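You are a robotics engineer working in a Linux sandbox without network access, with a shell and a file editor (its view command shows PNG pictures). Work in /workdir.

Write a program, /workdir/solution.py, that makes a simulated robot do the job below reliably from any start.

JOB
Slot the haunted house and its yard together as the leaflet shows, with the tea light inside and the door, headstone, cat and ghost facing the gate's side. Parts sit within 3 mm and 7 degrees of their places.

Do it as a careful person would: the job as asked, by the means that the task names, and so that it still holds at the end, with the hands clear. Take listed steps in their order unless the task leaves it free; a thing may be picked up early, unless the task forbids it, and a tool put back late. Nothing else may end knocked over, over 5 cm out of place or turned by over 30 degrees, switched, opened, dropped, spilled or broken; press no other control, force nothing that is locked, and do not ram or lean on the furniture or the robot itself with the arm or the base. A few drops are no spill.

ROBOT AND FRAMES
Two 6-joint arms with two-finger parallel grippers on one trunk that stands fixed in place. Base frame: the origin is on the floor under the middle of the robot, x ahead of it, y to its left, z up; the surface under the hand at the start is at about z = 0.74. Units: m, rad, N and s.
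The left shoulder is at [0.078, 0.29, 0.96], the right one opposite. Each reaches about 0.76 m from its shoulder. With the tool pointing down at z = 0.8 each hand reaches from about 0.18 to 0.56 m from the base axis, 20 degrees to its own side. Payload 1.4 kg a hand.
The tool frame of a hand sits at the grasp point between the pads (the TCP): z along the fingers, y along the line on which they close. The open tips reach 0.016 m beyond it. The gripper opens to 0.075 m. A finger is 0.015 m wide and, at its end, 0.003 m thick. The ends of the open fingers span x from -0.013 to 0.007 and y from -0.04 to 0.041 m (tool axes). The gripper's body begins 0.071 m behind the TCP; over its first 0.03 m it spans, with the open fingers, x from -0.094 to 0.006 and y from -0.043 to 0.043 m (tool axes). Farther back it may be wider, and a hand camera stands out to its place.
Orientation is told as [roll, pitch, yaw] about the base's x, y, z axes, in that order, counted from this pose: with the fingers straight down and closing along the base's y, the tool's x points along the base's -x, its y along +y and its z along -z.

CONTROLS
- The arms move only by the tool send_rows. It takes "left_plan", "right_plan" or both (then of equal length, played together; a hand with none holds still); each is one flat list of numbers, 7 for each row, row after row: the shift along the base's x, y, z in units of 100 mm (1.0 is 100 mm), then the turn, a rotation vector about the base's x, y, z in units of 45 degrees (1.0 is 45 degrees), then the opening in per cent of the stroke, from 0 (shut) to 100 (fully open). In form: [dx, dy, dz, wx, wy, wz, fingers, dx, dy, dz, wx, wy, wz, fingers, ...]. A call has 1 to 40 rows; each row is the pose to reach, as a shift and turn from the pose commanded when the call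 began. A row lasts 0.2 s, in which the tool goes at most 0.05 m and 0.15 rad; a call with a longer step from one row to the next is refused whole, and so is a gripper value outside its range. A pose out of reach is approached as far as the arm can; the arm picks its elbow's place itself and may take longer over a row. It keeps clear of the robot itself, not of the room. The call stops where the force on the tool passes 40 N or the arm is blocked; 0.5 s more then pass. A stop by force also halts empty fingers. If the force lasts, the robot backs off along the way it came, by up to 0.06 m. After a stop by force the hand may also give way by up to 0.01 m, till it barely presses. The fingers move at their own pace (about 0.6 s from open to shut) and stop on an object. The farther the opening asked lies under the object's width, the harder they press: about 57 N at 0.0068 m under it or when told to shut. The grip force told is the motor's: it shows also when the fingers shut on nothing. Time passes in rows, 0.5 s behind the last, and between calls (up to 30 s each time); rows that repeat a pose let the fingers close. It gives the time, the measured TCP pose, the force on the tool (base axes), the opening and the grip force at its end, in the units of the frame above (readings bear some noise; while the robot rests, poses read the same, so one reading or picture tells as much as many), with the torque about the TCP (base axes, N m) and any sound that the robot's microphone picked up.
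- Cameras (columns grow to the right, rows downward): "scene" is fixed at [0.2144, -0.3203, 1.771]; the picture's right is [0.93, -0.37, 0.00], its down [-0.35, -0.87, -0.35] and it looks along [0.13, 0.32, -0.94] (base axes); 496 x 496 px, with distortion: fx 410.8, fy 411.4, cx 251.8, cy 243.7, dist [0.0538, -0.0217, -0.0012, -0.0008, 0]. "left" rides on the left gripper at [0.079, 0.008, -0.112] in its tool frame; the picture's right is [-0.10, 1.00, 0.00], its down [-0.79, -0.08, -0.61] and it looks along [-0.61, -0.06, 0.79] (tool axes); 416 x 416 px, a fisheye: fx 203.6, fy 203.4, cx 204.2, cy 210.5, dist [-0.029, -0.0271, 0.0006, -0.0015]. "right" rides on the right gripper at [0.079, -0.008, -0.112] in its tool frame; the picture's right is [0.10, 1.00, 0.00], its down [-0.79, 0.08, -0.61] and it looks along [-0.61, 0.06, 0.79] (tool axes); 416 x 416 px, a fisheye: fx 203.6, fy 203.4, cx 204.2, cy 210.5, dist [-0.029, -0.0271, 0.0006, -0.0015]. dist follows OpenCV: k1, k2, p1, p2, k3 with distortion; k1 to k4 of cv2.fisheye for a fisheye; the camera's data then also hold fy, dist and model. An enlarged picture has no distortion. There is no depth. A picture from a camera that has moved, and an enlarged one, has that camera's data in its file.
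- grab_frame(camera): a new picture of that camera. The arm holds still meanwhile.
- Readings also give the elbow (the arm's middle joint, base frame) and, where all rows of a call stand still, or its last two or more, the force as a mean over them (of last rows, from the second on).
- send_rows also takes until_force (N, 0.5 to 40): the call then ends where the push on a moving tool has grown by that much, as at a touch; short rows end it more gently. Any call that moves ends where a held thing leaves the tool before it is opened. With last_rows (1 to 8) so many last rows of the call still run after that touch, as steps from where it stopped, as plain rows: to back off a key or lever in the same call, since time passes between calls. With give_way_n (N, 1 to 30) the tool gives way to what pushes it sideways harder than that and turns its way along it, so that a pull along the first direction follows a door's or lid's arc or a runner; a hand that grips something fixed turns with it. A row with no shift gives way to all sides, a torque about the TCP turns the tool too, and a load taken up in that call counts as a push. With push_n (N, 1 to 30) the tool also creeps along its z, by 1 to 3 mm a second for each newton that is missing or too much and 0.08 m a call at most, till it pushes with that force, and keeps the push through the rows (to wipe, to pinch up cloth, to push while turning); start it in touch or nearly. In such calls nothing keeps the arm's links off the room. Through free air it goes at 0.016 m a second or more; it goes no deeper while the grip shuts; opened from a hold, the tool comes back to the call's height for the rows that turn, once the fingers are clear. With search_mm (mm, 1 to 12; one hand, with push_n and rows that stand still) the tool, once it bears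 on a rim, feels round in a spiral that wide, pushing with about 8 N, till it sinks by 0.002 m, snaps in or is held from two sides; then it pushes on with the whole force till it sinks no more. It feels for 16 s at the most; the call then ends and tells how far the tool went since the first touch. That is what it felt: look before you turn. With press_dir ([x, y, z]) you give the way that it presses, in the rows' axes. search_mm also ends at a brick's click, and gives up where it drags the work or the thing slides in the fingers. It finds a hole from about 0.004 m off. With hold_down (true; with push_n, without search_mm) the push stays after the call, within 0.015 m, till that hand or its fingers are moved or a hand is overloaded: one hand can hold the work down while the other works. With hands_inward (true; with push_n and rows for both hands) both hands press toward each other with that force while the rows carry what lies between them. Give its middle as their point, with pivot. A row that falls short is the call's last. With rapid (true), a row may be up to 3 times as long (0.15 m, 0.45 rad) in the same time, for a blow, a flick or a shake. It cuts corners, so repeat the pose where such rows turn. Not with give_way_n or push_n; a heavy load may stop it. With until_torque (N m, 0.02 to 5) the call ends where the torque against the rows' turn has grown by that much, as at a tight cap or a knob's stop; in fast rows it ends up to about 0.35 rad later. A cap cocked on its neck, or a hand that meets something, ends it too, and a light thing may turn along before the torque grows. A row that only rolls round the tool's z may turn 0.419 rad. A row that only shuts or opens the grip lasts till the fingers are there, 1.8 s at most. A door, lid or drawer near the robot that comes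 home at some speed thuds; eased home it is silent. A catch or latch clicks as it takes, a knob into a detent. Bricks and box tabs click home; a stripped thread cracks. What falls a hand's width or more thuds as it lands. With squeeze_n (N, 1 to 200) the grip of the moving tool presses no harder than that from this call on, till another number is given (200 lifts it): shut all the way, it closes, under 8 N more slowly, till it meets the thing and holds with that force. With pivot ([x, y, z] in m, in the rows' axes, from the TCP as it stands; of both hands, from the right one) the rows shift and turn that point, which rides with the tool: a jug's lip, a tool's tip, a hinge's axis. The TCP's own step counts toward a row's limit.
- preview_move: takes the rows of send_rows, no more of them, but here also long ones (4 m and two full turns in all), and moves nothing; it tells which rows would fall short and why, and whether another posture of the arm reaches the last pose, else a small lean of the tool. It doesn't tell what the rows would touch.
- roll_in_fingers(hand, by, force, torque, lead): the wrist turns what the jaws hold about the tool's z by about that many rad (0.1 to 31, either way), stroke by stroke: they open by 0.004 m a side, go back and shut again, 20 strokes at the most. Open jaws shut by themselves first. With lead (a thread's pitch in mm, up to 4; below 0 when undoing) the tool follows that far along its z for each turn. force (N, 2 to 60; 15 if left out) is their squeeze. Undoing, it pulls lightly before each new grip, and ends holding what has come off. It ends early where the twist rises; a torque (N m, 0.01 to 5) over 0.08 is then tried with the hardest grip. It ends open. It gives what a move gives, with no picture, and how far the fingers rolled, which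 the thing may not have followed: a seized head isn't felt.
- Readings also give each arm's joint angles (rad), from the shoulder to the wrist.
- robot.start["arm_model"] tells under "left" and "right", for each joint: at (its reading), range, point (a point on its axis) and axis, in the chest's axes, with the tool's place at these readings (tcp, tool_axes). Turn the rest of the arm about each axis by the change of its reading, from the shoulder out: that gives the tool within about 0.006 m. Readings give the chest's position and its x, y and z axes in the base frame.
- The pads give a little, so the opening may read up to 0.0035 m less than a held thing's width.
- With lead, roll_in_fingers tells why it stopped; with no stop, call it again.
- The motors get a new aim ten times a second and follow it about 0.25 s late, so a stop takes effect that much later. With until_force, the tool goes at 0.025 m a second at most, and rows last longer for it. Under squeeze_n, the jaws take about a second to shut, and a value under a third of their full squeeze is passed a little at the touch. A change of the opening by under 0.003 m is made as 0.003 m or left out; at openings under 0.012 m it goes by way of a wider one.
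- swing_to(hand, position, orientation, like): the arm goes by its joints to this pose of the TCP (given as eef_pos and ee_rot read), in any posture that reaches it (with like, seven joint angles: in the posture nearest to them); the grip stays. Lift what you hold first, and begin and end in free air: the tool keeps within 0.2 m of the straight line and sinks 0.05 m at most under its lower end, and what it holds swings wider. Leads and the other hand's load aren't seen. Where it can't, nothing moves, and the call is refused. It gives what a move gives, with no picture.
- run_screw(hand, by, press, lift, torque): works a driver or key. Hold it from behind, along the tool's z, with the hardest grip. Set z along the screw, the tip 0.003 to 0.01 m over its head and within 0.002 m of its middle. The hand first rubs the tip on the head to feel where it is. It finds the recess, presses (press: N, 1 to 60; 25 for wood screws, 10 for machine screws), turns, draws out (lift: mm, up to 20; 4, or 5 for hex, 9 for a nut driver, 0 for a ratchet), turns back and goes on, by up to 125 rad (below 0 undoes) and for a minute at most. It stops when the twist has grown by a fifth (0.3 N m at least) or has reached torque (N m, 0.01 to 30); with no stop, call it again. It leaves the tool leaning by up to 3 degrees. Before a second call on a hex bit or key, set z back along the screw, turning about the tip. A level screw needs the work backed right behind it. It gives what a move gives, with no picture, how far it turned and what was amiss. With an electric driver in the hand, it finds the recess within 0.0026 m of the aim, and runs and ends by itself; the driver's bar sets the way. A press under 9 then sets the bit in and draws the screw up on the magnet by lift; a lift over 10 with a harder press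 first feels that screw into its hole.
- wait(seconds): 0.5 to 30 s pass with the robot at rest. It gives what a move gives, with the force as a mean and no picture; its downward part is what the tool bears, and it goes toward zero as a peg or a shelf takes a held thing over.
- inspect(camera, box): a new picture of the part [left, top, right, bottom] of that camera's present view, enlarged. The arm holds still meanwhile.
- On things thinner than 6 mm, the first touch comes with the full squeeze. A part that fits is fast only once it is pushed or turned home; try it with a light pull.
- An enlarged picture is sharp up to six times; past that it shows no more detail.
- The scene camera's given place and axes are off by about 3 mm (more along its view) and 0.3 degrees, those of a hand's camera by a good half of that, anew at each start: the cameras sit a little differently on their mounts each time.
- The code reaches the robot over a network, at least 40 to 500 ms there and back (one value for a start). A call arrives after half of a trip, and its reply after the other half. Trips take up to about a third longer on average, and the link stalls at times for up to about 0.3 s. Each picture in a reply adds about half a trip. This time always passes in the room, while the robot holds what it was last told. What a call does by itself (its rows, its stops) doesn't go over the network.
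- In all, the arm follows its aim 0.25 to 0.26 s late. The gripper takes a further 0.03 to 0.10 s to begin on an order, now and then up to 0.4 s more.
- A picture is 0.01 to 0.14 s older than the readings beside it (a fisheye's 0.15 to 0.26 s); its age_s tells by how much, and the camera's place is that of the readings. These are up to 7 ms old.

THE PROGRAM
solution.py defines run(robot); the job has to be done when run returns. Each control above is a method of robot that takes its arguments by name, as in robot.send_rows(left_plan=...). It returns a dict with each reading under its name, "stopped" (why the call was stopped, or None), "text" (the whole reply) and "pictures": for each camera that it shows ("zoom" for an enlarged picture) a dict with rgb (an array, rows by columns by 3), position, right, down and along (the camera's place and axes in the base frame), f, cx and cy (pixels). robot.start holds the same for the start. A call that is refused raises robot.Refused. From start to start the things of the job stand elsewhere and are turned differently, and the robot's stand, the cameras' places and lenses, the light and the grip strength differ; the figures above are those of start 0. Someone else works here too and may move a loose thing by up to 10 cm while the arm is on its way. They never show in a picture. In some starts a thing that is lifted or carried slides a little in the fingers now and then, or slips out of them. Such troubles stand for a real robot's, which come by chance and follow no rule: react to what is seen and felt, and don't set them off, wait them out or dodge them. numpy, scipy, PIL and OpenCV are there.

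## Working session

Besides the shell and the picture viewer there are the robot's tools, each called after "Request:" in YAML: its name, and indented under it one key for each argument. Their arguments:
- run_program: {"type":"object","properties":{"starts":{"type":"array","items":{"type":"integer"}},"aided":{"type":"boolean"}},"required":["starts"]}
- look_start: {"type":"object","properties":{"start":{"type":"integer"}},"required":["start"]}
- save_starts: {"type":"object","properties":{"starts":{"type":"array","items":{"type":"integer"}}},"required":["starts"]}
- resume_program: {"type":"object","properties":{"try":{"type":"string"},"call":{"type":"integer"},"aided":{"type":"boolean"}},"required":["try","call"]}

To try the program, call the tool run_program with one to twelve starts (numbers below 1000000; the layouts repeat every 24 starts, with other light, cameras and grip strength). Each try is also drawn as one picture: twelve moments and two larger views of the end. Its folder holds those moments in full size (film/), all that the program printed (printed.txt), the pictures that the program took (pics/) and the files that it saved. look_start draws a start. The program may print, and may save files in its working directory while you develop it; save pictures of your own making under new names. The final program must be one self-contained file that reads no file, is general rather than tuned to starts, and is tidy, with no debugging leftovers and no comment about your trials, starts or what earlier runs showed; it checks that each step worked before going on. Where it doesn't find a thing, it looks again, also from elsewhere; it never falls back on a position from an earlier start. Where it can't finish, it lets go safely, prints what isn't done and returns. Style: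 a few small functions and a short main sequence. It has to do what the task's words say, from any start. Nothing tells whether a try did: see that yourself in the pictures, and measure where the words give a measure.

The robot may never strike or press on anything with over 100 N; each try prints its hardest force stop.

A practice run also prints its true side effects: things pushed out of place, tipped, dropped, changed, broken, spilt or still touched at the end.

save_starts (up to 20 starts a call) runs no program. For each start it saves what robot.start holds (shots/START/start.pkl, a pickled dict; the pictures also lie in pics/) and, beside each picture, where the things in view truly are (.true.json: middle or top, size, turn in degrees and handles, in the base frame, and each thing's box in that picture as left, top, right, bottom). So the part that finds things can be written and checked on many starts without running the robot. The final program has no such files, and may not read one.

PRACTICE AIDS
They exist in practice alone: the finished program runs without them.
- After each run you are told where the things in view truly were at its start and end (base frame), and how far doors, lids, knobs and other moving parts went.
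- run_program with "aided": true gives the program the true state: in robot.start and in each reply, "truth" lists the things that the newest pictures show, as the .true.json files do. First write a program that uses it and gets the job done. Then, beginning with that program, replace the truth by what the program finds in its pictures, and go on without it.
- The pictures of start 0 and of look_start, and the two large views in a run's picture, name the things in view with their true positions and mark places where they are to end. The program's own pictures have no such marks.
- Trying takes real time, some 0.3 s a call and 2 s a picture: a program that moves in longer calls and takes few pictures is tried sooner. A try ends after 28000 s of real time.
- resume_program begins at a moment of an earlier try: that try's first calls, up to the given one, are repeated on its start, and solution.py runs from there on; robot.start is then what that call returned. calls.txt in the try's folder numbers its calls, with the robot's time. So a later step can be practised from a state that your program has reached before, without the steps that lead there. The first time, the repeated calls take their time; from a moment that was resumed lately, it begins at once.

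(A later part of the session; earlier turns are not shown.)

```bash
cd /workdir/dev; cat src/h_build.py src/i_main.py
```

```text
# ---------------------------------------------------------------- taking and fitting

def glide(arm, tool, pace=0.006, fade=10, free=True):
    """Moves the tool straight to a pose, trembling slightly, and lets it settle there."""
    start = arm.expected(arm.aim)
    step = gap(tool, start)
    count = int(np.ceil(max(np.linalg.norm(step[:3]) / pace, np.linalg.norm(step[3:]) / (4 * pace), 1)))
    if not arm.play(arm.shaken([arm.nearest(T) for T in straight(start, tool, count)], fade=fade)):
        raise Trouble("the hand was stopped")
    if fade and free:
        arm.note_sag()


def look_again(work, arm, part):
    """Makes sure with the hand's camera that the part is still there, and notes its exact pose."""
    view = work.locate(arm, part.outline(part.pose))
    if part.slot is None:
        seen, found = see_either_way(work, view, part, part.pose, resting_doubt(part, part.pose, 0.5))
    else:
        seen, found = work.see_racked(view, part)
    trace("pre", view, part=part.name, T=seen, found=found, d=gap(seen, part.pose))
    if found < 0.42 or seen[:3, 2] @ part.pose[:3, 2] < 0:
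        part.examined = False
        raise Trouble(f"the {part.name} is not where it was")
    part.pose = seen


def close_in(work, arm, part, move):
    """Brings the open hand round the part. Returns the pose that the part is to have between the fingers."""
    grasp, start = move.grasp, move.start
    distance = approach_length(part.solid, grasp)
    for _ in range(3):
        before = backed(start @ grasp.tool, distance)
        work.travel(arm, arm.nearest(before), grasp.opening)
        look_again(work, arm, part)
        start = source(part, work.obstacles(part)).best(arm, grasp)[1]
        if start is None:
            raise Trouble(f"the {part.name} can't be taken so")
        if (abs(gap(backed(start @ grasp.tool, distance), before)) < [0.014] * 3 + [0.17] * 3).all():
            break
    else:
        raise Trouble(f"the {part.name} doesn't keep its place")
    part.pose = min(part.turns(part.pose), key=lambda T: abs(T - start).max())
    try:
        if part.slot is None:
            glide(arm, backed(start @ grasp.tool, min(distance, 0.022)))
            look_again(work, arm, part)
            seen = min(part.turns(part.pose), key=lambda T: abs(T - start).max())
            turn = gap(seen, start)[3:] * Z * (part.alike < 12)
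            part.pose, start = seen, about(part.middle(seen), turn) @ pose(part.middle(seen) - part.middle(start)) @ start
        else:
            entry = entry_pose(part, part.pose, start @ grasp.tool, grasp.opening)
            glide(arm, backed(entry, distance), fade=4, free=False)
            glide(arm, entry, 0.005, fade=0)
        glide(arm, start @ grasp.tool, free=False)
    except Trouble:
        glide(arm, before, fade=0)
        raise
    return start


def take(work, part, move):
    """Grips the part and lifts it."""
    arm, grasp = move.arm, move.grasp
    start = close_in(work, arm, part, move)
    miss = gap(arm.tool, start @ grasp.tool)
    arm.grasp = grasp
    askew = part.slot is not None and start[0, 2] < -0.17  # a light grip lets the part swing into line as it comes free
    arm.play([arm.aim] * 10, 0.0, squeeze_n=8 if askew else part.squeeze if grasp.width > 6 * MM else 200)
    trace("grip", None, width=arm.width / MM + np.zeros(1), d=miss)
    if not (arm.has_hold() or askew and MM < arm.width < 0.012):
        part.examined = False
        let_go(arm, part, grasp.opening)
        raise Trouble(f"the fingers missed the {part.name}")
    off = inv(start @ grasp.tool) @ arm.tool
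    arm.held = arm.gripped = inv(grasp.tool @ pose(off[:3, 3] * [1, 0, 1], rotvec(off[:3, :3]) * Y))
    arm.part, part.slot = part, None
    clear = raised(arm.tool, source(part, []).rise * MM)
    for more in (0, 0.005, 0.01, 0.015):
        glide(arm, raised(clear, more), 0.003 if askew else 0.005, fade=6 * (more > 0), free=False)
        trace("lift", None, width=arm.width / MM + np.zeros(1), d=gap(arm.tool, clear))
        if arm.tool[2, 3] > clear[2, 3] - 0.01:
            break
    if askew:
        arm.play([arm.aim] * 3, squeeze_n=200)


def lift_clear(work, arm):
    """Raises the hand till what it holds touches nothing."""
    for _ in range(5):
        if clearance([(arm.part.solid, arm.tool @ arm.held)], work.obstacles(), 0.01) < 2 * MM:
            glide(arm, raised(arm.tool, 0.018), 0.004, fade=4, free=False)


def check_hold(work, arm, margin=0.25):
    """Finds the hand's pose and the held part's pose in it. It counts as having slid if that fits better by margin."""
    part = arm.part
    if not arm.has_hold():
        raise Trouble(f"the {part.name} has slipped")
    view = work.locate(arm, part.outline(arm.tool @ arm.held))
    guess = arm.tool @ pose(Y * np.median(arm.middles)) @ arm.gripped
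    aside = 0.3 + 2 / len(arm.middles)
    pads = arm.tool if arm.grasp.flat else pose(part.middle(guess), arm.tool[:3, :3])
    tilts = np.array([0.4, 1.2, 0.4] if arm.grasp.flat else [2, 8, 2])
    seen, found = work.see(view, part, guess, spread((1.2, aside, 1), tilts, pads, part.middle(guess)))
    margin *= 1 if part.rack else 0.5  # flat parts are seen edge on
    if found < 0.95 - margin:
        slid, found_slid = work.see(view, part, guess, spread((5, aside, 5), tilts + Y * 9, pads, part.middle(guess)))
        trace("slid?", None, found=found_slid, was=found, d=gap(inv(arm.tool) @ slid, arm.gripped))
        if found_slid > found + margin:
            seen, found = slid, found_slid
    trace("hold", view, part=part.name, T=seen, found=found, d=gap(inv(arm.tool) @ seen, arm.gripped), width=arm.width)
    if found > 0.35:
        arm.held = inv(arm.tool) @ seen
    if found > 0.65:
        arm.middles.append((arm.held @ arm.grasp.tool)[1, 3])


class Seating:
    """How a held part finds its place: tilted so that one corner leads, and pressed with small, set forces.

    The part leans along way and is canted toward side; both are in its own axes. The corner lands short of its own,
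    and slides on along way and then aside.
    """

    def __init__(self, arm, goal, way, side, size):
        part, self.arm, self.goal = arm.part, arm, goal
        home = part.at_home(goal)
        self.foot, self.depth, self.rise = (part.foot, part.depth, part.rise) if home else ((4, 0), 8.5, 8.5)
        self.firm = 0.4 if part.solid is SPIRE else 1  # the tower's top yields to little
        if self.foot is None:
            corner, tilts, lead = -way * max(part.notches), (-8, 0), (2.5, 0)
        elif len(self.foot) == 1:
            corner, tilts, lead = way * self.foot[0] / 2, (max(6, 170 / self.foot[0]), 0), (3, 0)
        elif part.solid is ROOF:
            corner, tilts, lead = -way * self.foot[0] / 2 + Z * 36, (-11, 0), (5, 0)
        else:
            depth, width = self.foot
            corner, tilts, lead = (way * depth + side * width) / 2, (np.clip(200 / depth, 5, 10), 6.5), (2.5, 2.5)
            if depth == 4:
                tilts, lead = (10, width and np.clip(180 / width, 6.5, 9)), (2, width and np.clip(width / 6, 4, 8))
        self.corner, self.cornered, self.tilts = apply(goal, corner * MM), lead[1] > 0, np.multiply(tilts, size * DEG)
        self.way, self.side = np.array([way, side]) @ goal[:3, :3].T
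        self.top = self.depth  # the corner's height as it first bears
        self.state = self.hover = dict(height=self.rise + 3.5, back=lead[0], short=lead[1], lean=bool(self.foot), cant=1)

    def tool(self, height, back, short, lean, cant, twist=0):
        """The tool's pose with the corner so high and so far from its place (mm), and the part tilted and twisted."""
        tilt = self.way * self.tilts[0] * lean + self.side * self.tilts[1] * cant
        turn = about(self.corner, np.cross(Z, tilt) + Z * twist * DEG)
        return pose((Z * height - self.way * back - self.side * short) * MM) @ turn @ self.goal @ inv(self.arm.held)

    def cost(self, obstacles):
        """How tight it is for the arm and the part; infinite if there is no room."""
        arm, room, least_slack = self.arm, 0.01, 0.15
        for height, lean in ((self.rise + 8.5, self.hover["lean"]), (self.depth - 3, 1)):
            tool = self.tool(**{**self.hover, "height": height, "lean": lean})
            q = arm.solve(tool)
            if q is None:
                return np.inf
            standing = [body for body in obstacles if body[0] is not JIG and self.goal[2, 3] < 0.01]
            room = leeway(arm.bodies(q, arm.width), obstacles, clearance([(arm.part.solid, tool @ arm.held)], standing, room))
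            least_slack = min(least_slack, slack(q))
        return 0.01 / max(room, 0.0005) - 1 + 1.5 - 10 * least_slack

    def aim(self, down=0, on=0, aside=0, **place):
        """The joint angles to aim at for a pose and for forces (N) down, on and aside."""
        point, out = self.corner + Z * place["height"] * MM, self.corner - self.goal[:3, 3]
        for axis, tilt in ((self.way, place["lean"]), (self.side, place["cant"])):
            point = point - axis * (out @ axis) * (1 - tilt)
        return self.arm.pressing(self.tool(**place), point, (self.way * on + self.side * aside) * self.firm - Z * down)

    def off(self):
        """How far the leading corner is from its place, in mm: on, aside and up."""
        corner = apply(self.arm.tool @ self.arm.held @ inv(self.goal), self.corner)
        return np.array([self.way, self.side, Z]) @ (corner - self.corner) / MM

    def run(self, *stages):
        """Goes through stages, each a number of rows and the values that change in them; returns the corner's height."""
        path = []
        for count, changes in stages:
            before, self.state = self.state, {**self.state, **changes}
            for share in (np.arange(count) + 1) / count:
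                path.append(self.aim(**{name: before.get(name, 0) * (1 - share) + value * share
                                        for name, value in self.state.items()}))
        if not self.arm.play(self.arm.shaken(path)):
            raise Trouble("the hand was stopped")
        trace("stage", None, d=np.r_[self.off() * MM, gap(self.arm.tool @ self.arm.held, self.goal)[3:]],
              s=" ".join(f"{n[0]}{v:.1f}" for n, v in self.state.items() if v))
        return self.off()[2]

    def sunk(self):
        return self.off()[2] < self.top - 1.4

    def missed(self):
        """Whether the corner has slid past its place."""
        return not self.sunk() and max(self.off()[:2]) > 6

    def enter(self):
        """Sets the corner in, slides it home and rights the part there."""
        height = self.run((2, dict(height=self.depth)), (3, dict(down=2.5)), (3, {}))
        self.top, sway = np.clip(height, self.depth - 3.5, self.depth + 4), 1.2 * (len(self.foot) == 1)
        for on in (0.7, 1.4, 2.1):
            if not self.sunk() and self.off()[0] < 1.3:
                height = self.run((4, dict(on=on, back=0, twist=1, aside=sway)), (4, dict(twist=-1, aside=-sway)),
                                  (2, dict(twist=0, aside=0)))
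        if not self.missed():
            thin = self.foot[0] == 4  # a leaning tab would wedge in its slot
            on = 0.6 if thin else 1.5 if self.cornered else 2.5 if self.sunk() else 1.2
            height = self.run((4, dict(height=height, back=0, on=on, lean=0.15 if thin else 1)),
                              (5, dict(short=0, aside=2 * self.cornered)),
                              (3, dict(twist=1.5)), (3, dict(twist=-1.5)), (2, dict(twist=0)))
        if not self.missed():
            height = self.run((2, dict(height=height, down=3.5)), (7, dict(lean=0, cant=0, on=min(on, 1.5))),
                              (2, dict(twist=1.5)), (3, dict(twist=-1.5)), (2, dict(twist=0, on=0, aside=0)))
        return self.press_home(height)

    def sound(self):
        """Stands a flat part on the rim beside its slot, which tells how far it has slid down in the fingers."""
        arm, high = self.arm, dict(height=self.depth + 14, down=0)
        self.run((3, high), (3, dict(back=4.5, short=0, lean=0, cant=0)))
        slip = self.run((6, dict(height=self.depth)), (2, dict(down=1.5)), (3, {})) - self.depth
        self.run((4, high))
        if slip > 2:
            arm.held = arm.held @ pose(-Z * slip * MM)
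            arm.gripped = pose(-Y * np.median(arm.middles)) @ arm.held

    def bridge(self):
        """Lowers one of the roof's ribs outside its gable and draws it against that, so that the other clears its own."""
        low = self.depth + 3 + self.foot[0] * self.tilts[0]
        self.run((5, dict(height=low)), (2, {}))
        self.run((6, dict(back=0, on=0.4)), (2, {}))
        self.run((8, dict(lean=0, back=-1.5, height=min(low, 8))), (3, dict(height=3)), (4, dict(back=0, on=0)), (4, {}))
        return self.run((3, dict(back=np.clip(self.off()[0], -2, 2))), (3, dict(height=0)), (3, dict(down=1.5)))

    def hook(self):
        """Sweeps a notched part slowly to and fro till it sinks. It is tilted at first, so that one notch catches."""
        self.run((12, dict(height=self.depth + 4)), (5, dict(height=self.depth + 2, lean=1)))
        height = self.run((2, dict(height=self.depth)), (2, dict(down=1.5)))
        on, sense, lean = 0, 1, 1
        for _ in range(22):
            on += 0.4 * sense
            height = self.run((5, dict(height=height, on=on, lean=lean)))
            if apply(self.arm.tool @ self.arm.held @ inv(self.goal), 2 * self.goal[:3, 3] - self.corner)[2] \
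                    < self.corner[2] + (self.depth - 7) * MM:
                break
            if sense * self.off()[0] > 3.5 or sense * on > 2.2:
                sense, lean = -sense, 0.3
        return self.press_home(self.run((4, dict(height=height, on=0, lean=0, back=0))))

    def press_home(self, height):
        """Presses the part down with a wiggle that grows while it sticks."""
        size = 1.0
        for _ in range(10):
            if height < 0.5 or size > (1.2 if height < 2.5 else 2.2) or self.missed():
                break
            before = height
            height = self.run((3, dict(height=max(height - 2, 0), down=2 + 2 * size, on=size, twist=size, lean=0.1 * size)),
                              (3, dict(on=0, aside=size, twist=-size, lean=0)),
                              (3, dict(on=-size, aside=0, twist=size, lean=-0.1 * size)),
                              (3, dict(on=0, aside=-size, twist=-size, lean=0)), (2, dict(aside=0, twist=0)))
            size += 0.5 * (height > before - 2)
        return height


def seatings(work, arm, goal):
    """The ways to seat the held part: one for each leading corner that there is room for, the easiest first."""
    part, obstacles = arm.part, work.obstacles()
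    eye, closing = apply(inv(arm.held), arm.mount[:3, 3]), unit(arm.held[1, :3] * [1, 1, 0])
    if part.at_home(goal) and part.notches:
        return [Seating(arm, goal, Y * sense * np.sign(eye[1]), X, 1) for sense in (-1, -1, 1)]
    if part.foot and len(part.foot) == 1:
        corners = [(way, np.cross(Z, way)) for way in (closing, -closing)]
    else:
        corners = list(itertools.product((X, -X), (Y,) if part.solid is ROOF else (Y, -Y)))
    rated = []
    for corner in corners:
        options = [(Seating(arm, goal, *corner, size), 4 * (1 - size)) for size in (1, 0.7, 0.45)]
        rated.append(min([(cost + option.cost(obstacles), option) for option, cost in options], key=lambda pair: pair[0]))
    rated.sort(key=lambda pair: pair[0])
    return [option for cost, option in rated if cost <= rated[0][0] + 3]


def seat(work, arm, goal):
    """Fits the held part into its place, or into a rack or slot. Returns whether it went in."""
    for count, way in zip(range(4), itertools.cycle(seatings(work, arm, goal))):
        if count == 0:
            work.travel(arm, arm.nearest(raised(way.tool(**way.hover), 5 * MM)))
            check_hold(work, arm)
        glide(arm, way.tool(**way.hover), 0.004)
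        check_hold(work, arm, 0.1 if count % 2 else 0.25)
        trace("hover", None, d=gap(arm.tool, way.tool(**way.hover)), way=way.way, side=way.side, tilt=way.tilts / DEG)
        way.state = way.hover
        height = way.bridge() if arm.part.solid is ROOF else way.enter() if way.foot else way.hook()
        if not way.missed():
            way.run((4, dict(height=height, down=0.5, on=0, aside=0)))
            check_hold(work, arm)
            trace("end", None, d=gap(arm.tool @ arm.held, goal))
            if gap(arm.tool @ arm.held, goal)[2] < 4.5 * MM:
                return True
        way.run((3 + int(max(way.rise - height, 0)) // 4, dict(height=way.rise + 7, down=0, on=0, aside=0)))
        if count == 0 and arm.part.rack and way.foot:
            way.sound()
    return False


def set_down(work, arm, goal):
    """Lowers the held part straight onto the ground."""
    work.travel(arm, arm.nearest(raised(goal @ inv(arm.held), 0.018)))
    check_hold(work, arm)
    glide(arm, raised(goal @ inv(arm.held), 3 * MM), 0.003, free=False)
    arm.play(arm.shaken([arm.pressing(goal @ inv(arm.held), arm.part.middle(goal), -Z)] * 6))
    trace("end", None, d=gap(arm.tool @ arm.held, goal))
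    return True


def let_go(arm, part, opening):
    """Opens the fingers and draws them back."""
    arm.play([arm.aim] * 3, opening)
    arm.part = None
    glide(arm, backed(arm.tool, approach_length(part.solid, arm.grasp)), 0.008, fade=4, free=False)


def check_place(work, arm, part, play=1.8):
    """Notes whether the part sits in its place, seen from here or else from other sides. The roof has play (mm)."""
    doubt = spread((5 if part.solid is ROOF else 0.4, 0.4, 2.5), (0.8, 1.5, 0.8), part.place, part.middle(part.place))
    for arm in itertools.chain([arm] if arm else [], work.sides(part, part.place)):
        view = work.locate(arm, part.outline(part.place))
        seen, found = see_either_way(work, view, part, part.place, doubt)
        off = (part.middle(seen) - part.middle(part.place)) / MM
        trace("after", view, part=part.name, T=seen, found=found, d=gap(seen, part.place))
        near = abs(off[2]) < 2.5 and abs(off[:2]).max() < (play if part.solid is ROOF else 3.5)
        part.done = found > 0.42 and near and seen[2, 2] > np.cos(6 * DEG)
        part.pose, part.examined = part.place if part.done else seen, found > 0.6
        if part.done or (part.examined and off[2] > -2.5):
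            return


def put(work, arm, goal):
    """Puts the held part in its place or on a station, and lets go. Returns whether it got there."""
    part = arm.part
    home = part.at_home(goal)
    if not (seat if part.rack or home else set_down)(work, arm, goal):
        return False
    part.pose, part.slot = (goal, None) if home else (arm.tool @ arm.held, goal if part.rack else None)
    let_go(arm, part, release_opening(arm.grasp) + 2 * MM * (arm.grasp.width < 0.06))
    if home:
        check_place(work, arm, part)
    return True


# ---------------------------------------------------------------- the job

def carry(work, part, move):
    """Makes a move. A part that won't go where it should is put back."""
    arm, back = move.arm, move.start if part.slot is None else part.slot
    trace("MOVE", None, part=part.name, arm=arm.name, cost=move.cost, z=move.grasp.tool[:3, 2], at=move.grasp.tool[:3, 3] / MM,
          w=move.grasp.width / MM, to=move.goal[:3, 3] / MM)
    try:
        take(work, part, move)
    except Trouble as trouble:
        if arm.part is None:
            part.failed += [move] * part.examined
            raise
        print(f"{part.name}: {trouble}")
    back = min(part.turns(back), key=lambda T: abs(T - move.start).max())
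    for goal in (move.goal, move.goal, back, back):
        try:
            if not arm.has_hold() or put(work, arm, goal):
                break
        except Trouble as trouble:
            print(f"{part.name}: {trouble}")
            if arm.part is None:
                return
            lift_clear(work, arm)
    if goal is back:
        part.failed.append(move)
    if arm.part:
        part.pose, part.examined = None, False
        try:
            if arm.has_hold():
                set_down(work, arm, back)
                part.pose, part.slot = back, back if part.rack else None
        finally:
            let_go(arm, part, move.grasp.opening)
        raise Trouble("it is no longer held")


def clear_way(work, part):
    """Moves a neighbour out of the part's way, unless it will be fitted first. Returns whether one was seen to."""
    for other in in_the_way(work, part):
        move = making_way(work, part, other) if work.parts.index(other) > work.parts.index(part) else NO_MOVE
        if move.arm:
            carry(work, other, move) if other.examined else examine(work, other)
            return True
    return False


def advance(work, part, early):
    """Does the next thing that brings a part nearer to its place. Returns False if there is none to do now."""
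    if part.pose is None:
        spot_from_afar(work, [part])
        search_with_hands(work, [part])
        return part.pose is not None
    move = plan(work, part)
    if early and move.arm and part.at_home(move.goal):
        part.ready = part.pose
        return False
    if not part.examined:
        examine(work, part)
    elif move.arm:
        carry(work, part, move)
    else:
        return clear_way(work, part)
    return True


def bring(work, part, early=False):
    """Brings a part to its place or, if it is early, only to where it can be fetched at its turn."""
    for _ in range(12):
        try:
            if part.done or len(part.failed) > 5 or (early and part.ready is part.pose) or not advance(work, part, early):
                return
        except Trouble as trouble:
            print(f"{part.name}: {trouble}")


def build(work):
    """Fits the parts in the leaflet's order. Returns whether all went in."""
    for k, part in enumerate(work.parts):
        for later in work.parts[k + 1:]:
            bring(work, later, early=True)
        bring(work, part)
        if not part.done:
            return False
    return True


def review(work):
    """Looks over the finished work with the scene camera, and from near at each part that seems to have been moved."""
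    work.stand_aside()
    view = work.scene(np.vstack([part.outline(part.place) for part in work.parts]))
    sights = [work.see(view, part, part.place, spread((2.5, 1, 0.3), 0.5)) for part in work.parts]
    offsets = np.array([part.middle(seen) - part.middle(part.place) for part, (seen, _) in zip(work.parts, sights)])
    for part, (_, found), off in zip(work.parts, sights, np.linalg.norm(offsets - np.median(offsets, 0), axis=1)):
        shown = len(Edges(view, [(part.solid, part.place)], [(*body, MM) for body in work.screens(part)]).points)
        trace("review", view if part.solid is ROOF else None, part=part.name, shown=shown, found=found, off=off / MM)
        if shown > 0.15 * len(part.solid.points) and (found < 0.25 or (part.solid is ROOF and off > 1.8 * MM)):
            check_place(work, None, part, 2.5)


def prepare(work):
    """Clears the view, finds the board and the loose parts, and gets to know the arms."""
    for arm in work.arms:
        work.swing_aside(arm)
    work.find_board()
    loose = [part for part in work.parts if part.pose is None]
    spot_from_afar(work, loose)
    for arm in work.arms:
        work.first_looks(arm)
    search_with_hands(work, loose)


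def run(robot):
    work = Work(robot)
    try:
        prepare(work)
        for _ in range(2):
            if build(work):
                review(work)
            if all(part.done for part in work.parts):
                break
        work.stand_aside()
    except (Trouble, robot.Refused) as trouble:
        print(f"Stopped: {trouble}")
    missing = [part.name for part in work.parts if not part.done]
    print("Not in place: " + ", ".join(missing) if missing else "All parts are in place.")
```

```bash
cd /workdir/dev; cat src/b_kit.py; cat src/d_arm.py
```

```text
# ---------------------------------------------------------------- the kit
# The job's frame has its origin on the board under the plate's middle; x leads away from the gate.

TOP, TAB, PLAY = 13, 9, 0.4  # the plate's height, a tab's height, and how much wider a hole is than what it takes


def tab(length):
    return rect(-length / 2, length / 2, 0, TAB)


GABLE = sheet(tab(56), rect(-48, 48, 9, 38), even((35.75, 38), (35.75, 69), (33.3, 75.7), (0, 109)),
              *both([(40.25, 38), (48, 38), (48, 61), (42.4, 66.6), (40.25, 63)]))
WINDOWS = sheet(rect(-40, 40, 29, 58), rect(-27.75, 27.75, 0, 29), *both(rect(32.25, 40, 0, 29)))
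TRUNK = sheet(tab(20), even((16, 9), (8.5, 20)), rect(-8.5, 8.5, 20, 45),
              *both([(2.25, 45), (8.5, 45), (8.5, 77), (4.3, 81), (2.25, 74.5)], bough((7, 52), (23.5, 62.5), 4),
                    bough((8, 71), (21, 87), 5), bough((21, 86), (19, 100.5), 4)))
CROWN = sheet(even((8, 36), (5.2, 82), (0, 104)),
              *both(rect(2.25, 8, 0, 36), [(8, 0), (17, 0), (8, 13)], bough((6, 56), (22, 67), 4.5),
                    bough((21.5, 66), (25.5, 80), 4), bough((4.5, 78.5), (14.5, 92.5), 4)))
HEADSTONE = sheet(tab(20), rect(-14, 14, 9, 31) + oval(0, 31, 14, 14))
CROSS = sheet(tab(20), rect(-13, 13, 9, 16), rect(-5, 5, 16, 51), rect(-14, 14, 33, 42))
CAT = sheet(tab(16), rect(-11, 11, 9, 14), oval(0, 22, 10, 13), oval(0, 39, 8, 7),
            *both([(7.7, 41), (7, 49.5), (2, 45)]), bough((-9, 11), (-16, 22), 4), bough((-16, 21), (-12.5, 33), 4))
GHOST = sheet(tab(20), even((14, 9), (11, 38)), oval(0, 38, 11, 11), *both(oval(14, 33, 5, 4)))
GATE = sheet(tab(40), rect(-24, 24, 9, 15), rect(-24, 24, 33, 37),
             *[picket(10.6 * k, 5.6, 9, 54 - 4.5 * abs(k), 4.5) for k in range(-2, 3)])
FENCE = sheet(tab(60), rect(-42, 42, 9, 15), rect(-42, 42, 26, 30),
              *[picket(11 * k - 38.5, 5, 9, 40, 5) for k in range(8)])
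LIGHT = Solid([lathe([(18.1, 0), (18.1, 18)], 24), lathe([(2, 18), (4.2, 26), (0.5, 37.5)])])
PANES = [np.array([(x, y, z) for x in (17, 18.1) for y, z in rect(-5.5, 5.5, sill, sill + 12) + oval(0, sill + 12.5, 5.5, 5.5)])
         @ rot(Z * k * np.pi / 2) for sill in (33.3, 73.2) for k in range(4)]
TOWER = Solid([block(0, 0, 36, 36, (0, 103)), *[block(x, 0, 5.7, 36, (103, 112)) for x in (-15.15, 15.15)],
               *[block(0, y, 24.6, 5.7, (103, 112)) for y in (-15.15, 15.15)], *PANES])
SPIRE = Solid([block(0, 0, 24.2, 24.2, (0, 8)), block(0, 0, 44, 44, (8, 16.5)),
               block(0, 0, 42.5, 42.5, (16.5,)) + [(0, 0, 63.3)]])
ROOF = Solid([[(x, y, z) for x in ends for y, z in outline] for ends, outline in (
    *[((-42.5, 42.5), slope) for slope in both([(53.9, 0), (56, 2.1), (2.1, 56), (0, 53.9)])],
    *[(rib, even((17.9, 36), (0, 53.9))) for rib in ((-36.3, -34), (34, 36.3))], ((-30, 30), rect(-2.5, 2.5, 54, 68.5)))]
    + [[(x, y, z) for y in (-2.5, 2.5) for x, z in ((at - 6, 68.5), (at, 73), (at + 6, 68.5))] for at in range(-24, 25, 12)])


def pumpkin(radius, height):
    body = [(radius * np.cos(t) ** 0.8, 8 + height / 2 * (1 + np.sin(t) / np.sin(1.1))) for t in np.linspace(-1.1, 1.1, 6)]
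    return Solid([lathe([(8, 0), (8, 8)], 16), lathe(body, 16), lathe([(2.2, 8 + height), (1.4, 14 + height)], 6)], 1.5)


Grasp = collections.namedtuple("Grasp", "tool width opening cost flat")


def grasps(point, closing, width, cost=0.0, flat=True, at=(0, 0), room=22, signs=(1, -1), step=10):
    """Grasps of a point from all round one closing direction; at is the point's place (x, z) on the pads."""
    found = []
    for sign, angle in itertools.product(signs, np.arange(-180, 180, step) * DEG):
        y, z = sign * closing, rot(closing * angle) @ -Z
        tool = pose(np.array(point) * MM, np.c_[np.cross(y, z), y, z]) @ pose([-at[0] * MM, 0, -at[1] * MM])
        found.append(Grasp(tool, width * MM, min(width + room, 75) * MM, cost + 1.5 * angle ** 2, flat))
    return found


def pinches(*heights):
    """Grasps of a flat part by its faces, the best height first."""
    return [g for k, z in enumerate(heights) for g in grasps((0, 0, z), X, 4, 0.4 * k, room=36) if g.tool[2, 2] < -0.3]


def by_edges(height, width, at=(1, 9)):
    return grasps((0, 0, height), Y, width, 5, False, at, 16)


def across(height, width, cost=0.0, at=(0, 0), closing=Y, flat=True):
    """Grasps of a part that looks the same when turned half round."""
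    return grasps((0, 0, height), closing, width, cost, flat, at, signs=(1,))


def round_about(height, width, depth):
    """Grasps of a round part across its axis and, for tight places, at a slant to it."""
    square = across(height, width, at=(0, depth), flat=False)
    return square + [g._replace(tool=about(Z * height * MM, X * slant * DEG) @ g.tool, cost=g.cost + 6.5 + abs(slant) / 20)
                     for slant in (-40, -25, 25, 40) for g in square if g.tool[2, 2] < 0.5]


class Part:
    """A part of the kit. It may have a foot, (depth, width) or (diameter,), or notches at some y.

    It sinks by depth into its place, having come down from rise. Its tone is given as by tones(), less the plate's.
    """

    def __init__(self, name, solid, place, holds, tone, foot=None, notches=(), rack=None, turn=0, alike=1,
                 depth=TAB, rise=0, tilts=(0,), squeeze=20):
        self.name, self.solid, self.tone, self.foot, self.notches = name, solid, tone, foot, notches
        self.grasps = sorted(holds, key=lambda grasp: grasp.cost)
        self.rack, self.alike, self.depth, self.rise, self.squeeze = rack, alike, depth, max(rise, depth), squeeze
        self.tilts = (90, -90) if rack else tilts  # about y, in which it may lie about loose
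        self.place = pose(np.array(place) * MM, Z * turn * DEG)
        self.slot = rack and pose([rack[0] * MM, rack[1] * MM, 0])  # the rack or slot that it stands in, if any
        self.pose = self.slot  # where it is now; None if that is not known
        self.examined, self.done, self.failed = bool(rack), False, []
        self.ready = np.eye(4)  # a pose from which it can be brought to its place at its turn

    def middle(self, T):
        return apply(T, self.solid.middle)

    def outline(self, T):
        return apply(T, self.solid.corners)

    def at_home(self, T):
        return np.linalg.norm((self.middle(T) - self.middle(self.place))[:2]) < 8 * MM and T[2, 2] > 0.97

    def turns(self, T):
        """The poses in which it looks the same as in this one."""
        return [T @ pose(turn=Z * 2 * np.pi * k / self.alike) for k in range(self.alike)]


def make_kit():
    """The parts in the leaflet's order."""
    low = TOP - TAB
    purple, grey, brown, black = (0.35, 0.85, -0.5), (0.15, 0.44, -0.1), (0.42, 0.05, -0.55), (0.15, 0.45, -1.1)
    white, orange, yellow = (0.13, 0.37, 0.55), (0.78, -0.31, -0.25), (0.28, -0.48, 0)
    gable, fence = pinches(85, 98, 106), pinches(34, 40)
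    tower = [g for z, cost in ((90, 0), (103, 0.4), (65, 0.6), (40, 1)) for g in across(z, 36, cost, (0, 6))]
    tower += [g for x in (-10, -4, 4, 10) for g in grasps((x, 0, 10), Y, 36, 1 + abs(x) / 10, at=(0, 8), signs=(1,), step=5)
              if g.tool[2, 2] > 0.3 and g.tool[0, 2] * x < 0]
    wall = [g for y, z, cost in ((0, 52, 0), (0, 60, 0.4), (0, 66, 0.8), (9, 65, 1.2), (-9, 65, 1.2))
            for g in grasps((0, y, z), X, 4, cost, room=30, signs=(1,), step=5) if g.tool[2, 2] < -0.6]
    wall = dict(holds=wall, tone=purple, notches=(-30, 30), turn=90, alike=2, depth=29, rise=62)
    return [
        Part("tea light", LIGHT, (38, 10, low), across(14, 36, at=(1, 12)), white, (36,), alike=12, tilts=(0, 90)),
        Part("stone gable", GABLE, (68, 10, low), gable, grey, (4, 56), rack=(175, 130, 56)),
        Part("door wall", GABLE, (8, 10, low), gable, purple, (4, 56), rack=(175, 268, 56)),
        Part("right window wall", WINDOWS, (38, -28, TOP), rack=(52, 268, 76), **wall),
        Part("left window wall", WINDOWS, (38, 48, TOP), rack=(110, 268, 76), **wall),
        Part("roof", ROOF, (38, 10, low + 109 - 54), across(64, 5, at=(0, 11)) + across(63, 60, 1.5, (0, 11), X, False),
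             (0.19, 0.6, -0.6), (68, 0), alike=2, depth=18),
        Part("tower", TOWER, (45, -84, low), tower, grey, (36, 36), alike=4, tilts=(0, 90)),
        Part("spire", SPIRE, (45, -84, low + 112 - 8), across(13, 44, at=(0, 11)), (0.86, -0.54, -0.55),
             (24.2, 24.2), alike=4, depth=8, tilts=(0, 40, 115), squeeze=6),
        Part("trunk", TRUNK, (42, 100, low), pinches(66, 74, 52), brown, (4, 20), rack=(160, 20, 20), alike=2),
        Part("tree top", CROWN, (42, 100, TOP), pinches(88, 94, 100), brown,
             notches=(0,), rack=(160, -65, 28), turn=90, alike=2, depth=36, rise=72),
        Part("ghost", GHOST, (-30, -106, low), pinches(38, 46) + by_edges(33, 38), white, (4, 20), rack=(90, 178, 20)),
        Part("cat", CAT, (-38, 16, low), pinches(38, 46) + by_edges(40, 16), black, (4, 16), rack=(30, 178, 16)),
        Part("cross", CROSS, (-38, 58, low), pinches(40, 48) + by_edges(38, 28), white, (4, 20), rack=(-30, 178, 20)),
        Part("headstone", HEADSTONE, (-32, 102, low), pinches(36, 44) + by_edges(28, 28), grey, (4, 20), rack=(-90, 178, 20)),
        Part("orange pumpkin", pumpkin(15, 21), (-36, -28, TOP - 8), round_about(19, 29, 9), orange, (16,),
             alike=12, depth=8, tilts=(0, 67, 92, 140), squeeze=16),
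        Part("yellow pumpkin", pumpkin(12.6, 17.5), (-38, -66, TOP - 8), round_about(17, 24, 10), yellow, (16,),
             alike=12, depth=8, tilts=(0, 67, 92, 140), squeeze=16),
        Part("gate", GATE, (-78, 10, low), pinches(40, 48) + by_edges(32, 48), orange, (4, 40), rack=(-105, 268, 40)),
        Part("right fence", FENCE, (-78, -62, low), fence, black, (4, 60), rack=(-58, 268, 60)),
        Part("left fence", FENCE, (-78, 82, low), fence, black, (4, 60), rack=(-10, 268, 60)),
    ]


def make_jig(kit):
    """The board with its rails and the plate, whose holes count as edges that are dark within."""
    rails = [block(part.rack[0] + side * 5.4, part.rack[1], 5.8, part.rack[2], (0, 7.8))
             for part in kit if part.rack for side in (-1, 1)]
    stops = [block(a * x, b * y, *size, (0, 5)) for a in (-1, 1) for b in (-1, 1)
             for x, y, size in ((93.5, 114, (6, 16)), (74, 133.5, (16, 6)))]
    jig = Solid([box((-130, 200), (-329.7, 329.7), (-8, -0.05)), block(0, 0, 180, 260, (0, TOP)), *rails, *stops], 3)
    rims = []
    for part in kit:
        x, y = part.place[:2, 3] / MM
        if part.foot and part.place[2, 3] < TOP * MM:
            round_hole = lathe([((part.foot[0] + PLAY) / 2 / np.cos(np.pi / 12), z) for z in (0, TOP)], 12, x, y)
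            hole = Solid([round_hole if len(part.foot) == 1 else block(x, y, *np.add(part.foot, PLAY), (0, TOP))], 1.5)
            rim = hole.points[:, 2] > (TOP - 0.1) * MM
            up = np.tile(Z, (rim.sum(), 1))
            rims.append((hole.points[rim], hole.tangents[rim], up, -up, up - (hole.face_a + hole.face_b)[rim]))
    for name, *more in zip(("points", "tangents", "face_a", "face_b", "dark_side"), *rims):
        setattr(jig, name, np.vstack([getattr(jig, name), *more]))
    return jig


JIG = make_jig(make_kit())


# ---------------------------------------------------------------- the arms

DOWN = np.diag([-1.0, 1, -1])
LIMITS = np.array([[-2.583, 3.019], [-1.536, 2.059], [0.035, 3.054], [-1.536, 1.536], [0.035, 3.107], [-2.059, 2.059]])
FRICTION = np.array([6, 22, -18, 15, 9, 11]) * 1e-3  # how far each joint lags its command; signed to cancel at the tool
STIFFNESS = np.array([80, 80, 80, 10, 10, 10])  # N m per rad
STROKE = 75 * MM
LONGEST_ROW = (0.049, 0.147)
FINGER = Solid([[(x, y, z) for z, back, thick in levels for x in (6.5, back) for y in (0, thick)] for levels in (
    [(16, -5, 3), (-5, -22, 7)], [(-5, -22, 7), (-30, -45, 14)], [(-30, -45, 14), (-52, -94, 22), (-68, -94, 22)])], 3)
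OTHER_FINGER = Solid([piece * [1, -1, 1] for piece in FINGER.pieces], 3)
PALM = Solid([box((-95, 7), (-47, 47), (-68, -85)), box((-95, -15), (-29, 29), (-85, -200))], 5)
CAMERA = Solid([box((-14, 14), (-14, 14), (-27, 2)), box((-8, 8), (-6, 6), (-22, -4)) + box((-8, 8), (68, 86), (42, 60))], 4)
WRIST = Solid([box((-35, 78), (-36, 36), (-32, 35)), box((-35, 35), (-36, 36), (35, 110))], 8)
PLATFORM = Solid([box((-150, 162), (-440, 440), (825, 895))], 12)  # what the arms stand on, in the base frame
WALLS = Solid([box((-500, 900), (585 * side, 900 * side), (0, 1500)) for side in (-1, 1)], 1000)
REST = np.array([-1.2, -0.35, 2.0, 1.49, np.pi / 2, 0])
FOREARM = Solid([box((-30, 245), (-35, 35), (20, 95))], 12)
UPPER_ARM = Solid([box((-50, 50), (-55, 55), (-50, 310))], 1000)


def fingers(tool, opening):
    return [(FINGER, tool @ pose(Y * opening / 2)), (OTHER_FINGER, tool @ pose(-Y * opening / 2))]


def gripper(tool, opening):
    return [*fingers(tool, opening), (PALM, tool)]


def slack(q):
    """How far the joints are from their limits and the elbow from being straight."""
    return min((q - LIMITS[:, 0]).min(), (LIMITS[:, 1] - q).min(), (q[2] - 0.35) / 3)


def within_limits(q):
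    return np.clip(q, LIMITS[:, 0] + [0, 0, 0.25, 0, 0, 0], LIMITS[:, 1])


def camera_pose(picture):
    return pose(picture["position"], np.array([picture["right"], picture["down"], picture["along"]]).T)


def enlarge(robot, name, lens, camera, points, least):
    """An enlarged picture that covers these points; lens is a plain picture of that camera."""
    local = apply(inv(camera), points)
    off_axis = np.arctan2(np.hypot(local[:, 0], local[:, 1]), local[:, 2])
    radius = np.minimum(off_axis, 0.95) if lens.get("model") == "fisheye" else np.tan(np.minimum(off_axis, 1.2))
    size = len(lens["rgb"])
    pixels = np.clip(unit(local[:, :2]) * radius[:, None] * lens["f"] + [lens["cx"], lens["cy"]], 0, size)
    half = np.clip(np.ptp(pixels, axis=0).max() / 2 + 8, least, size / 2)
    middle = (pixels.min(0) + pixels.max(0)) / 2
    if name != "scene":  # the gripper fills the picture's lower half
        middle[1] = np.clip(lens["cy"] + 25 - half, pixels[:, 1].max() + 8 - half, middle[1])
    middle = np.clip(middle, half, size - half)
    return robot.inspect(camera=name, box=[int(v) for v in (*(middle - half), *(middle + half))])["pictures"]["zoom"]


class Arm:
    """One arm. It learns from its camera how far the hand truly lies from where the motors read it."""

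    def __init__(self, robot, name):
        self.robot, self.name, self.side = robot, name, 1 if name == "left" else -1
        self.stand = np.eye(4)  # the robot's base in the job's frame
        self.lessons, self.weights = [], None
        self.lens = robot.start["pictures"][name]
        self.take(robot.start)
        self.mount = inv(self.frames(self.read)[-1]) @ camera_pose(self.lens)
        self.aim = self.sent = self.read
        self.sag, self.opening = np.zeros(6), STROKE
        self.part = self.grasp = None  # what it holds, and how
        self.gripped = self.held = None  # that part's pose in the tool's frame: as it was gripped, and as last seen
        self.middles = [0.0]  # where along the tool's y the camera has seen the jaws' middle

    def frames(self, q):
        """The frames of the six joints and of the tool."""
        s, quarter = self.side, np.pi / 2
        links = [((0.06, 0.3 * s, 0.96), -s * q[0] * Z), ((0.02, 0, 0), q[1] * Y), ((0, 0, 0.264), (q[2] - quarter) * Y),
                 ((0.245, 0, 0.06), (q[3] - quarter) * Y), ((0, 0, -0.074), s * (q[4] - quarter) * X),
                 ((0, 0, 0), s * q[5] * Z), ((-0.044, 0, -0.1663), DOWN)]
        return list(itertools.accumulate([self.stand] + [pose(*link) for link in links], np.matmul))[1:]

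    def joints_for(self, tool):
        """The joint angles that the motors read at this pose, or None out of reach."""
        tool = inv(self.stand) @ tool
        R = tool[:3, :3] @ DOWN
        wrist = tool[:3, 3] + R @ [0.044, 0, 0.1663] - [0.06, 0.3 * self.side, 0.96]
        heading = np.arctan2(wrist[1], wrist[0])
        R = rot(-heading * Z) @ R
        pitch = np.arctan2(R[0, 2], R[2, 2])
        out, up = np.hypot(*wrist[:2]) - 0.02 + 0.074 * np.sin(pitch), wrist[2] + 0.074 * np.cos(pitch)
        upper, lower = 0.264, np.hypot(0.245, 0.06)
        cos = (out ** 2 + up ** 2 - upper ** 2 - lower ** 2) / (2 * upper * lower)
        if abs(cos) >= 1:
            return None
        shoulder = np.arctan2(out, up) - np.arctan2(lower * np.sqrt(1 - cos ** 2), upper + lower * cos)
        elbow = np.arccos(cos) + np.arctan2(0.06, 0.245)
        return np.array([-self.side * heading, shoulder, elbow, pitch - shoulder - elbow + np.pi,
                         np.pi / 2 - self.side * np.arcsin(R[1, 2]), self.side * np.arctan2(R[1, 0], R[1, 1])])

    # The hand's error is a Gaussian process: smooth errors of the joints, and fixed ones of the stand and the camera.

    def levers(self, q):
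        """How errors of the joints, and of the stand and the camera's mount, move the tool."""
        *joints, tool = self.frames(q)
        senses = (-self.side, 1, 1, 1, self.side, self.side)
        axes = np.array([frame[:3, k] * sense for frame, k, sense in zip(joints, (2, 1, 1, 1, 0, 2), senses)])
        arms = tool[:3, 3] - np.array([frame[:3, 3] for frame in joints])
        fixed = np.zeros((6, 9))
        fixed[:3, :3], fixed[:3, 3:6], fixed[3:, 6:] = np.eye(3) * 6 * MM, tool[:3, :3] * 2 * MM, tool[:3, :3] * 0.005
        return np.c_[np.cross(axes, arms), axes].T, fixed, tool

    @staticmethod
    def likeness(a, b):
        apart = ((a[..., None, :] - b) ** 2).sum(-1)
        return 0.03 ** 2 + 0.01 ** 2 * np.exp(-apart / 2) + 0.002 ** 2 * np.exp(-apart / 0.1)

    def learn(self, seen, doubt):
        joints, fixed, tool = self.levers(self.read)
        noise = doubt + joints @ joints.T * 0.001 ** 2
        self.lessons = self.lessons[-59:] + [(self.read, joints, fixed, gap(seen, tool), noise)]
        qs, joints, fixed, errors, noises = map(np.array, zip(*self.lessons))
        joints, fixed = joints.reshape(-1, 6), fixed.reshape(-1, 9)
        alike = joints @ joints.T * np.kron(self.likeness(qs, qs), np.ones((6, 6))) + fixed @ fixed.T
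        inverse = inv(alike + block_diag(*noises))
        self.weights = qs, joints, fixed, inverse, inverse @ errors.ravel()

    def expected(self, q, with_doubt=False):
        """Where the tool truly is when the motors read q."""
        joints, fixed, tool = self.levers(q)
        doubt = joints @ joints.T * (self.likeness(q, q[None]) + 0.001 ** 2) + fixed @ fixed.T
        if self.weights:
            qs, all_joints, all_fixed, inverse, weights = self.weights
            alike = joints @ all_joints.T * np.repeat(self.likeness(q, qs), 6) + fixed @ all_fixed.T
            tool = moved(tool, alike @ weights)
            doubt = doubt - alike @ inverse @ alike.T if with_doubt else None
        return (tool, doubt) if with_doubt else tool

    def solve(self, tool, margin=0.0):
        """The joint angles that truly put the tool at this pose, this far within their limits; else None."""
        nearer = pose(0.8 * tool[:3, 3] + 0.2 * apply(self.stand, np.array([0.06, 0.3 * self.side, 0.8])), tool[:3, :3])
        q = self.joints_for(tool)
        q = self.joints_for(nearer) if q is None else q
        for _ in range(2):
            if q is None or slack(q) < -0.25:
                return None
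            q = self.joints_for(tool @ inv(self.expected(q)) @ self.frames(q)[-1])
        return q if q is not None and slack(q) > margin else None

    def nearest(self, tool):
        """The joint angles for this pose or, at the edge of the arm's reach, for one a little short of it."""
        inward = unit(apply(self.stand, np.array([0.06, 0.3 * self.side, 0.8])) - tool[:3, 3])
        for short in np.arange(0, 7, 0.5) * MM:
            q = self.solve(pose(inward * short) @ tool, -0.015)
            if q is not None:
                return q
        raise Trouble("a pose is out of reach")

    def pressing(self, tool, point, force):
        """The joint angles to aim at, so that at this pose of the tool a point of it presses with this force."""
        q = self.nearest(tool)
        return q + self.levers(q)[0].T @ np.r_[force, np.cross(point - tool[:3, 3], force)] / STIFFNESS

    def bodies(self, q, opening):
        """The solids of hand, camera, wrist and forearm."""
        frames, tool = self.frames(q), self.expected(q)
        return [*gripper(tool, opening), (CAMERA, tool @ self.mount), (WRIST, tool @ inv(frames[6]) @ frames[4]),
                (FOREARM, frames[2])]

    def take(self, reply):
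        """Notes a reply's readings."""
        R = Rotation.from_euler("xyz", reply[self.name + "_ee_rot"]).as_matrix() @ DOWN
        read = self.joints_for(self.stand @ pose(reply[self.name + "_eef_pos"], R))
        coarse = np.delete(reply[self.name + "_joint angles"], 2)
        self.read = read if read is not None and abs(read - coarse).max() < 0.01 else coarse
        self.width = reply[self.name + "_grip_width"]
        self.tool, self.doubt = self.expected(self.read, True)

    def play(self, path, opening=None, **options):
        """Sends joint angles as rows. Returns whether they ran to their end."""
        self.opening = self.opening if opening is None else opening
        tools = [inv(self.stand) @ self.frames(self.sent)[-1]]
        for q in path:
            tool = inv(self.stand) @ self.frames(within_limits(q + self.sag))[-1]
            length = np.linalg.norm(gap(tool, tools[-1]).reshape(2, 3), axis=1) / LONGEST_ROW
            tools += straight(tools[-1], tool, 1 + int(length.max()))
        for first in range(0, len(tools) - 1, 40):
            steps = [gap(tool, tools[first]) for tool in tools[first + 1:first + 41]]
            rows = [float(v) for s in steps for v in (*s[:3] * 10, *s[3:] * 4 / np.pi, 100 * self.opening / STROKE)]
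            try:
                reply = self.robot.send_rows(**{self.name + "_plan": rows}, **options)
            except self.robot.Refused as refusal:
                raise Trouble(f"a move was refused: {refusal}") from refusal
            self.take(reply)
            if reply["stopped"]:
                print(f"The {self.name} arm was stopped: {reply['stopped']}")
                self.aim = self.sent = self.read
                return False
        self.aim, self.sent = path[-1], within_limits(path[-1] + self.sag)
        return True

    def between(self, a, b, pace):
        """Rows from a to b through the joints' space, the tool going at most pace a row."""
        way = [self.frames(a + (b - a) * share)[-1] for share in np.linspace(0, 1, 7)]
        longest = max(np.linalg.norm(gap(*pair).reshape(2, 3), axis=1) @ [1, 0.35] for pair in zip(way, way[1:]))
        count = max(1, int(np.ceil(6 * longest / pace)))
        return [a + (b - a) * (k + 1) / count for k in range(count)]

    def shaken(self, path, strength=1.0, fade=0):
        """The path with a slight tremble that keeps the joints from sticking, and some rows in which it fades."""
        sizes = [strength] * len(path) + list(np.linspace(1.6 * strength, 0.4, fade))
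        path = [*path, *[path[-1]] * fade]
        return [q + FRICTION * size * (-1) ** k for k, (q, size) in enumerate(zip(path, sizes))] + [path[-1]]

    def catch_up(self):
        """Rows count from the robot's last command, which is lost track of where the arm was hindered."""
        if abs(self.aim - self.read).max() > 0.05:
            self.sent = self.read
            self.play(self.shaken(self.between(self.read, self.aim, 0.01), fade=10))

    def note_sag(self):
        """Once the arm has settled in free air, what it falls short of its aim is added to later commands."""
        self.catch_up()
        self.sag = np.clip(self.sag + 0.6 * (self.aim - self.read), -0.02, 0.02)

    def picture(self, points, least):
        camera = self.tool @ self.mount
        screens = [(*body, 2.5 * MM) for body in gripper(self.tool, self.width)]
        return View(enlarge(self.robot, self.name, self.lens, camera, points, least), camera, screens)

    def has_hold(self):
        return self.width > MM and -4.5 * MM < self.width - self.grasp.width < 4 * MM

    def parked(self):
        return self.aim[0] < REST[0] + 0.01
```

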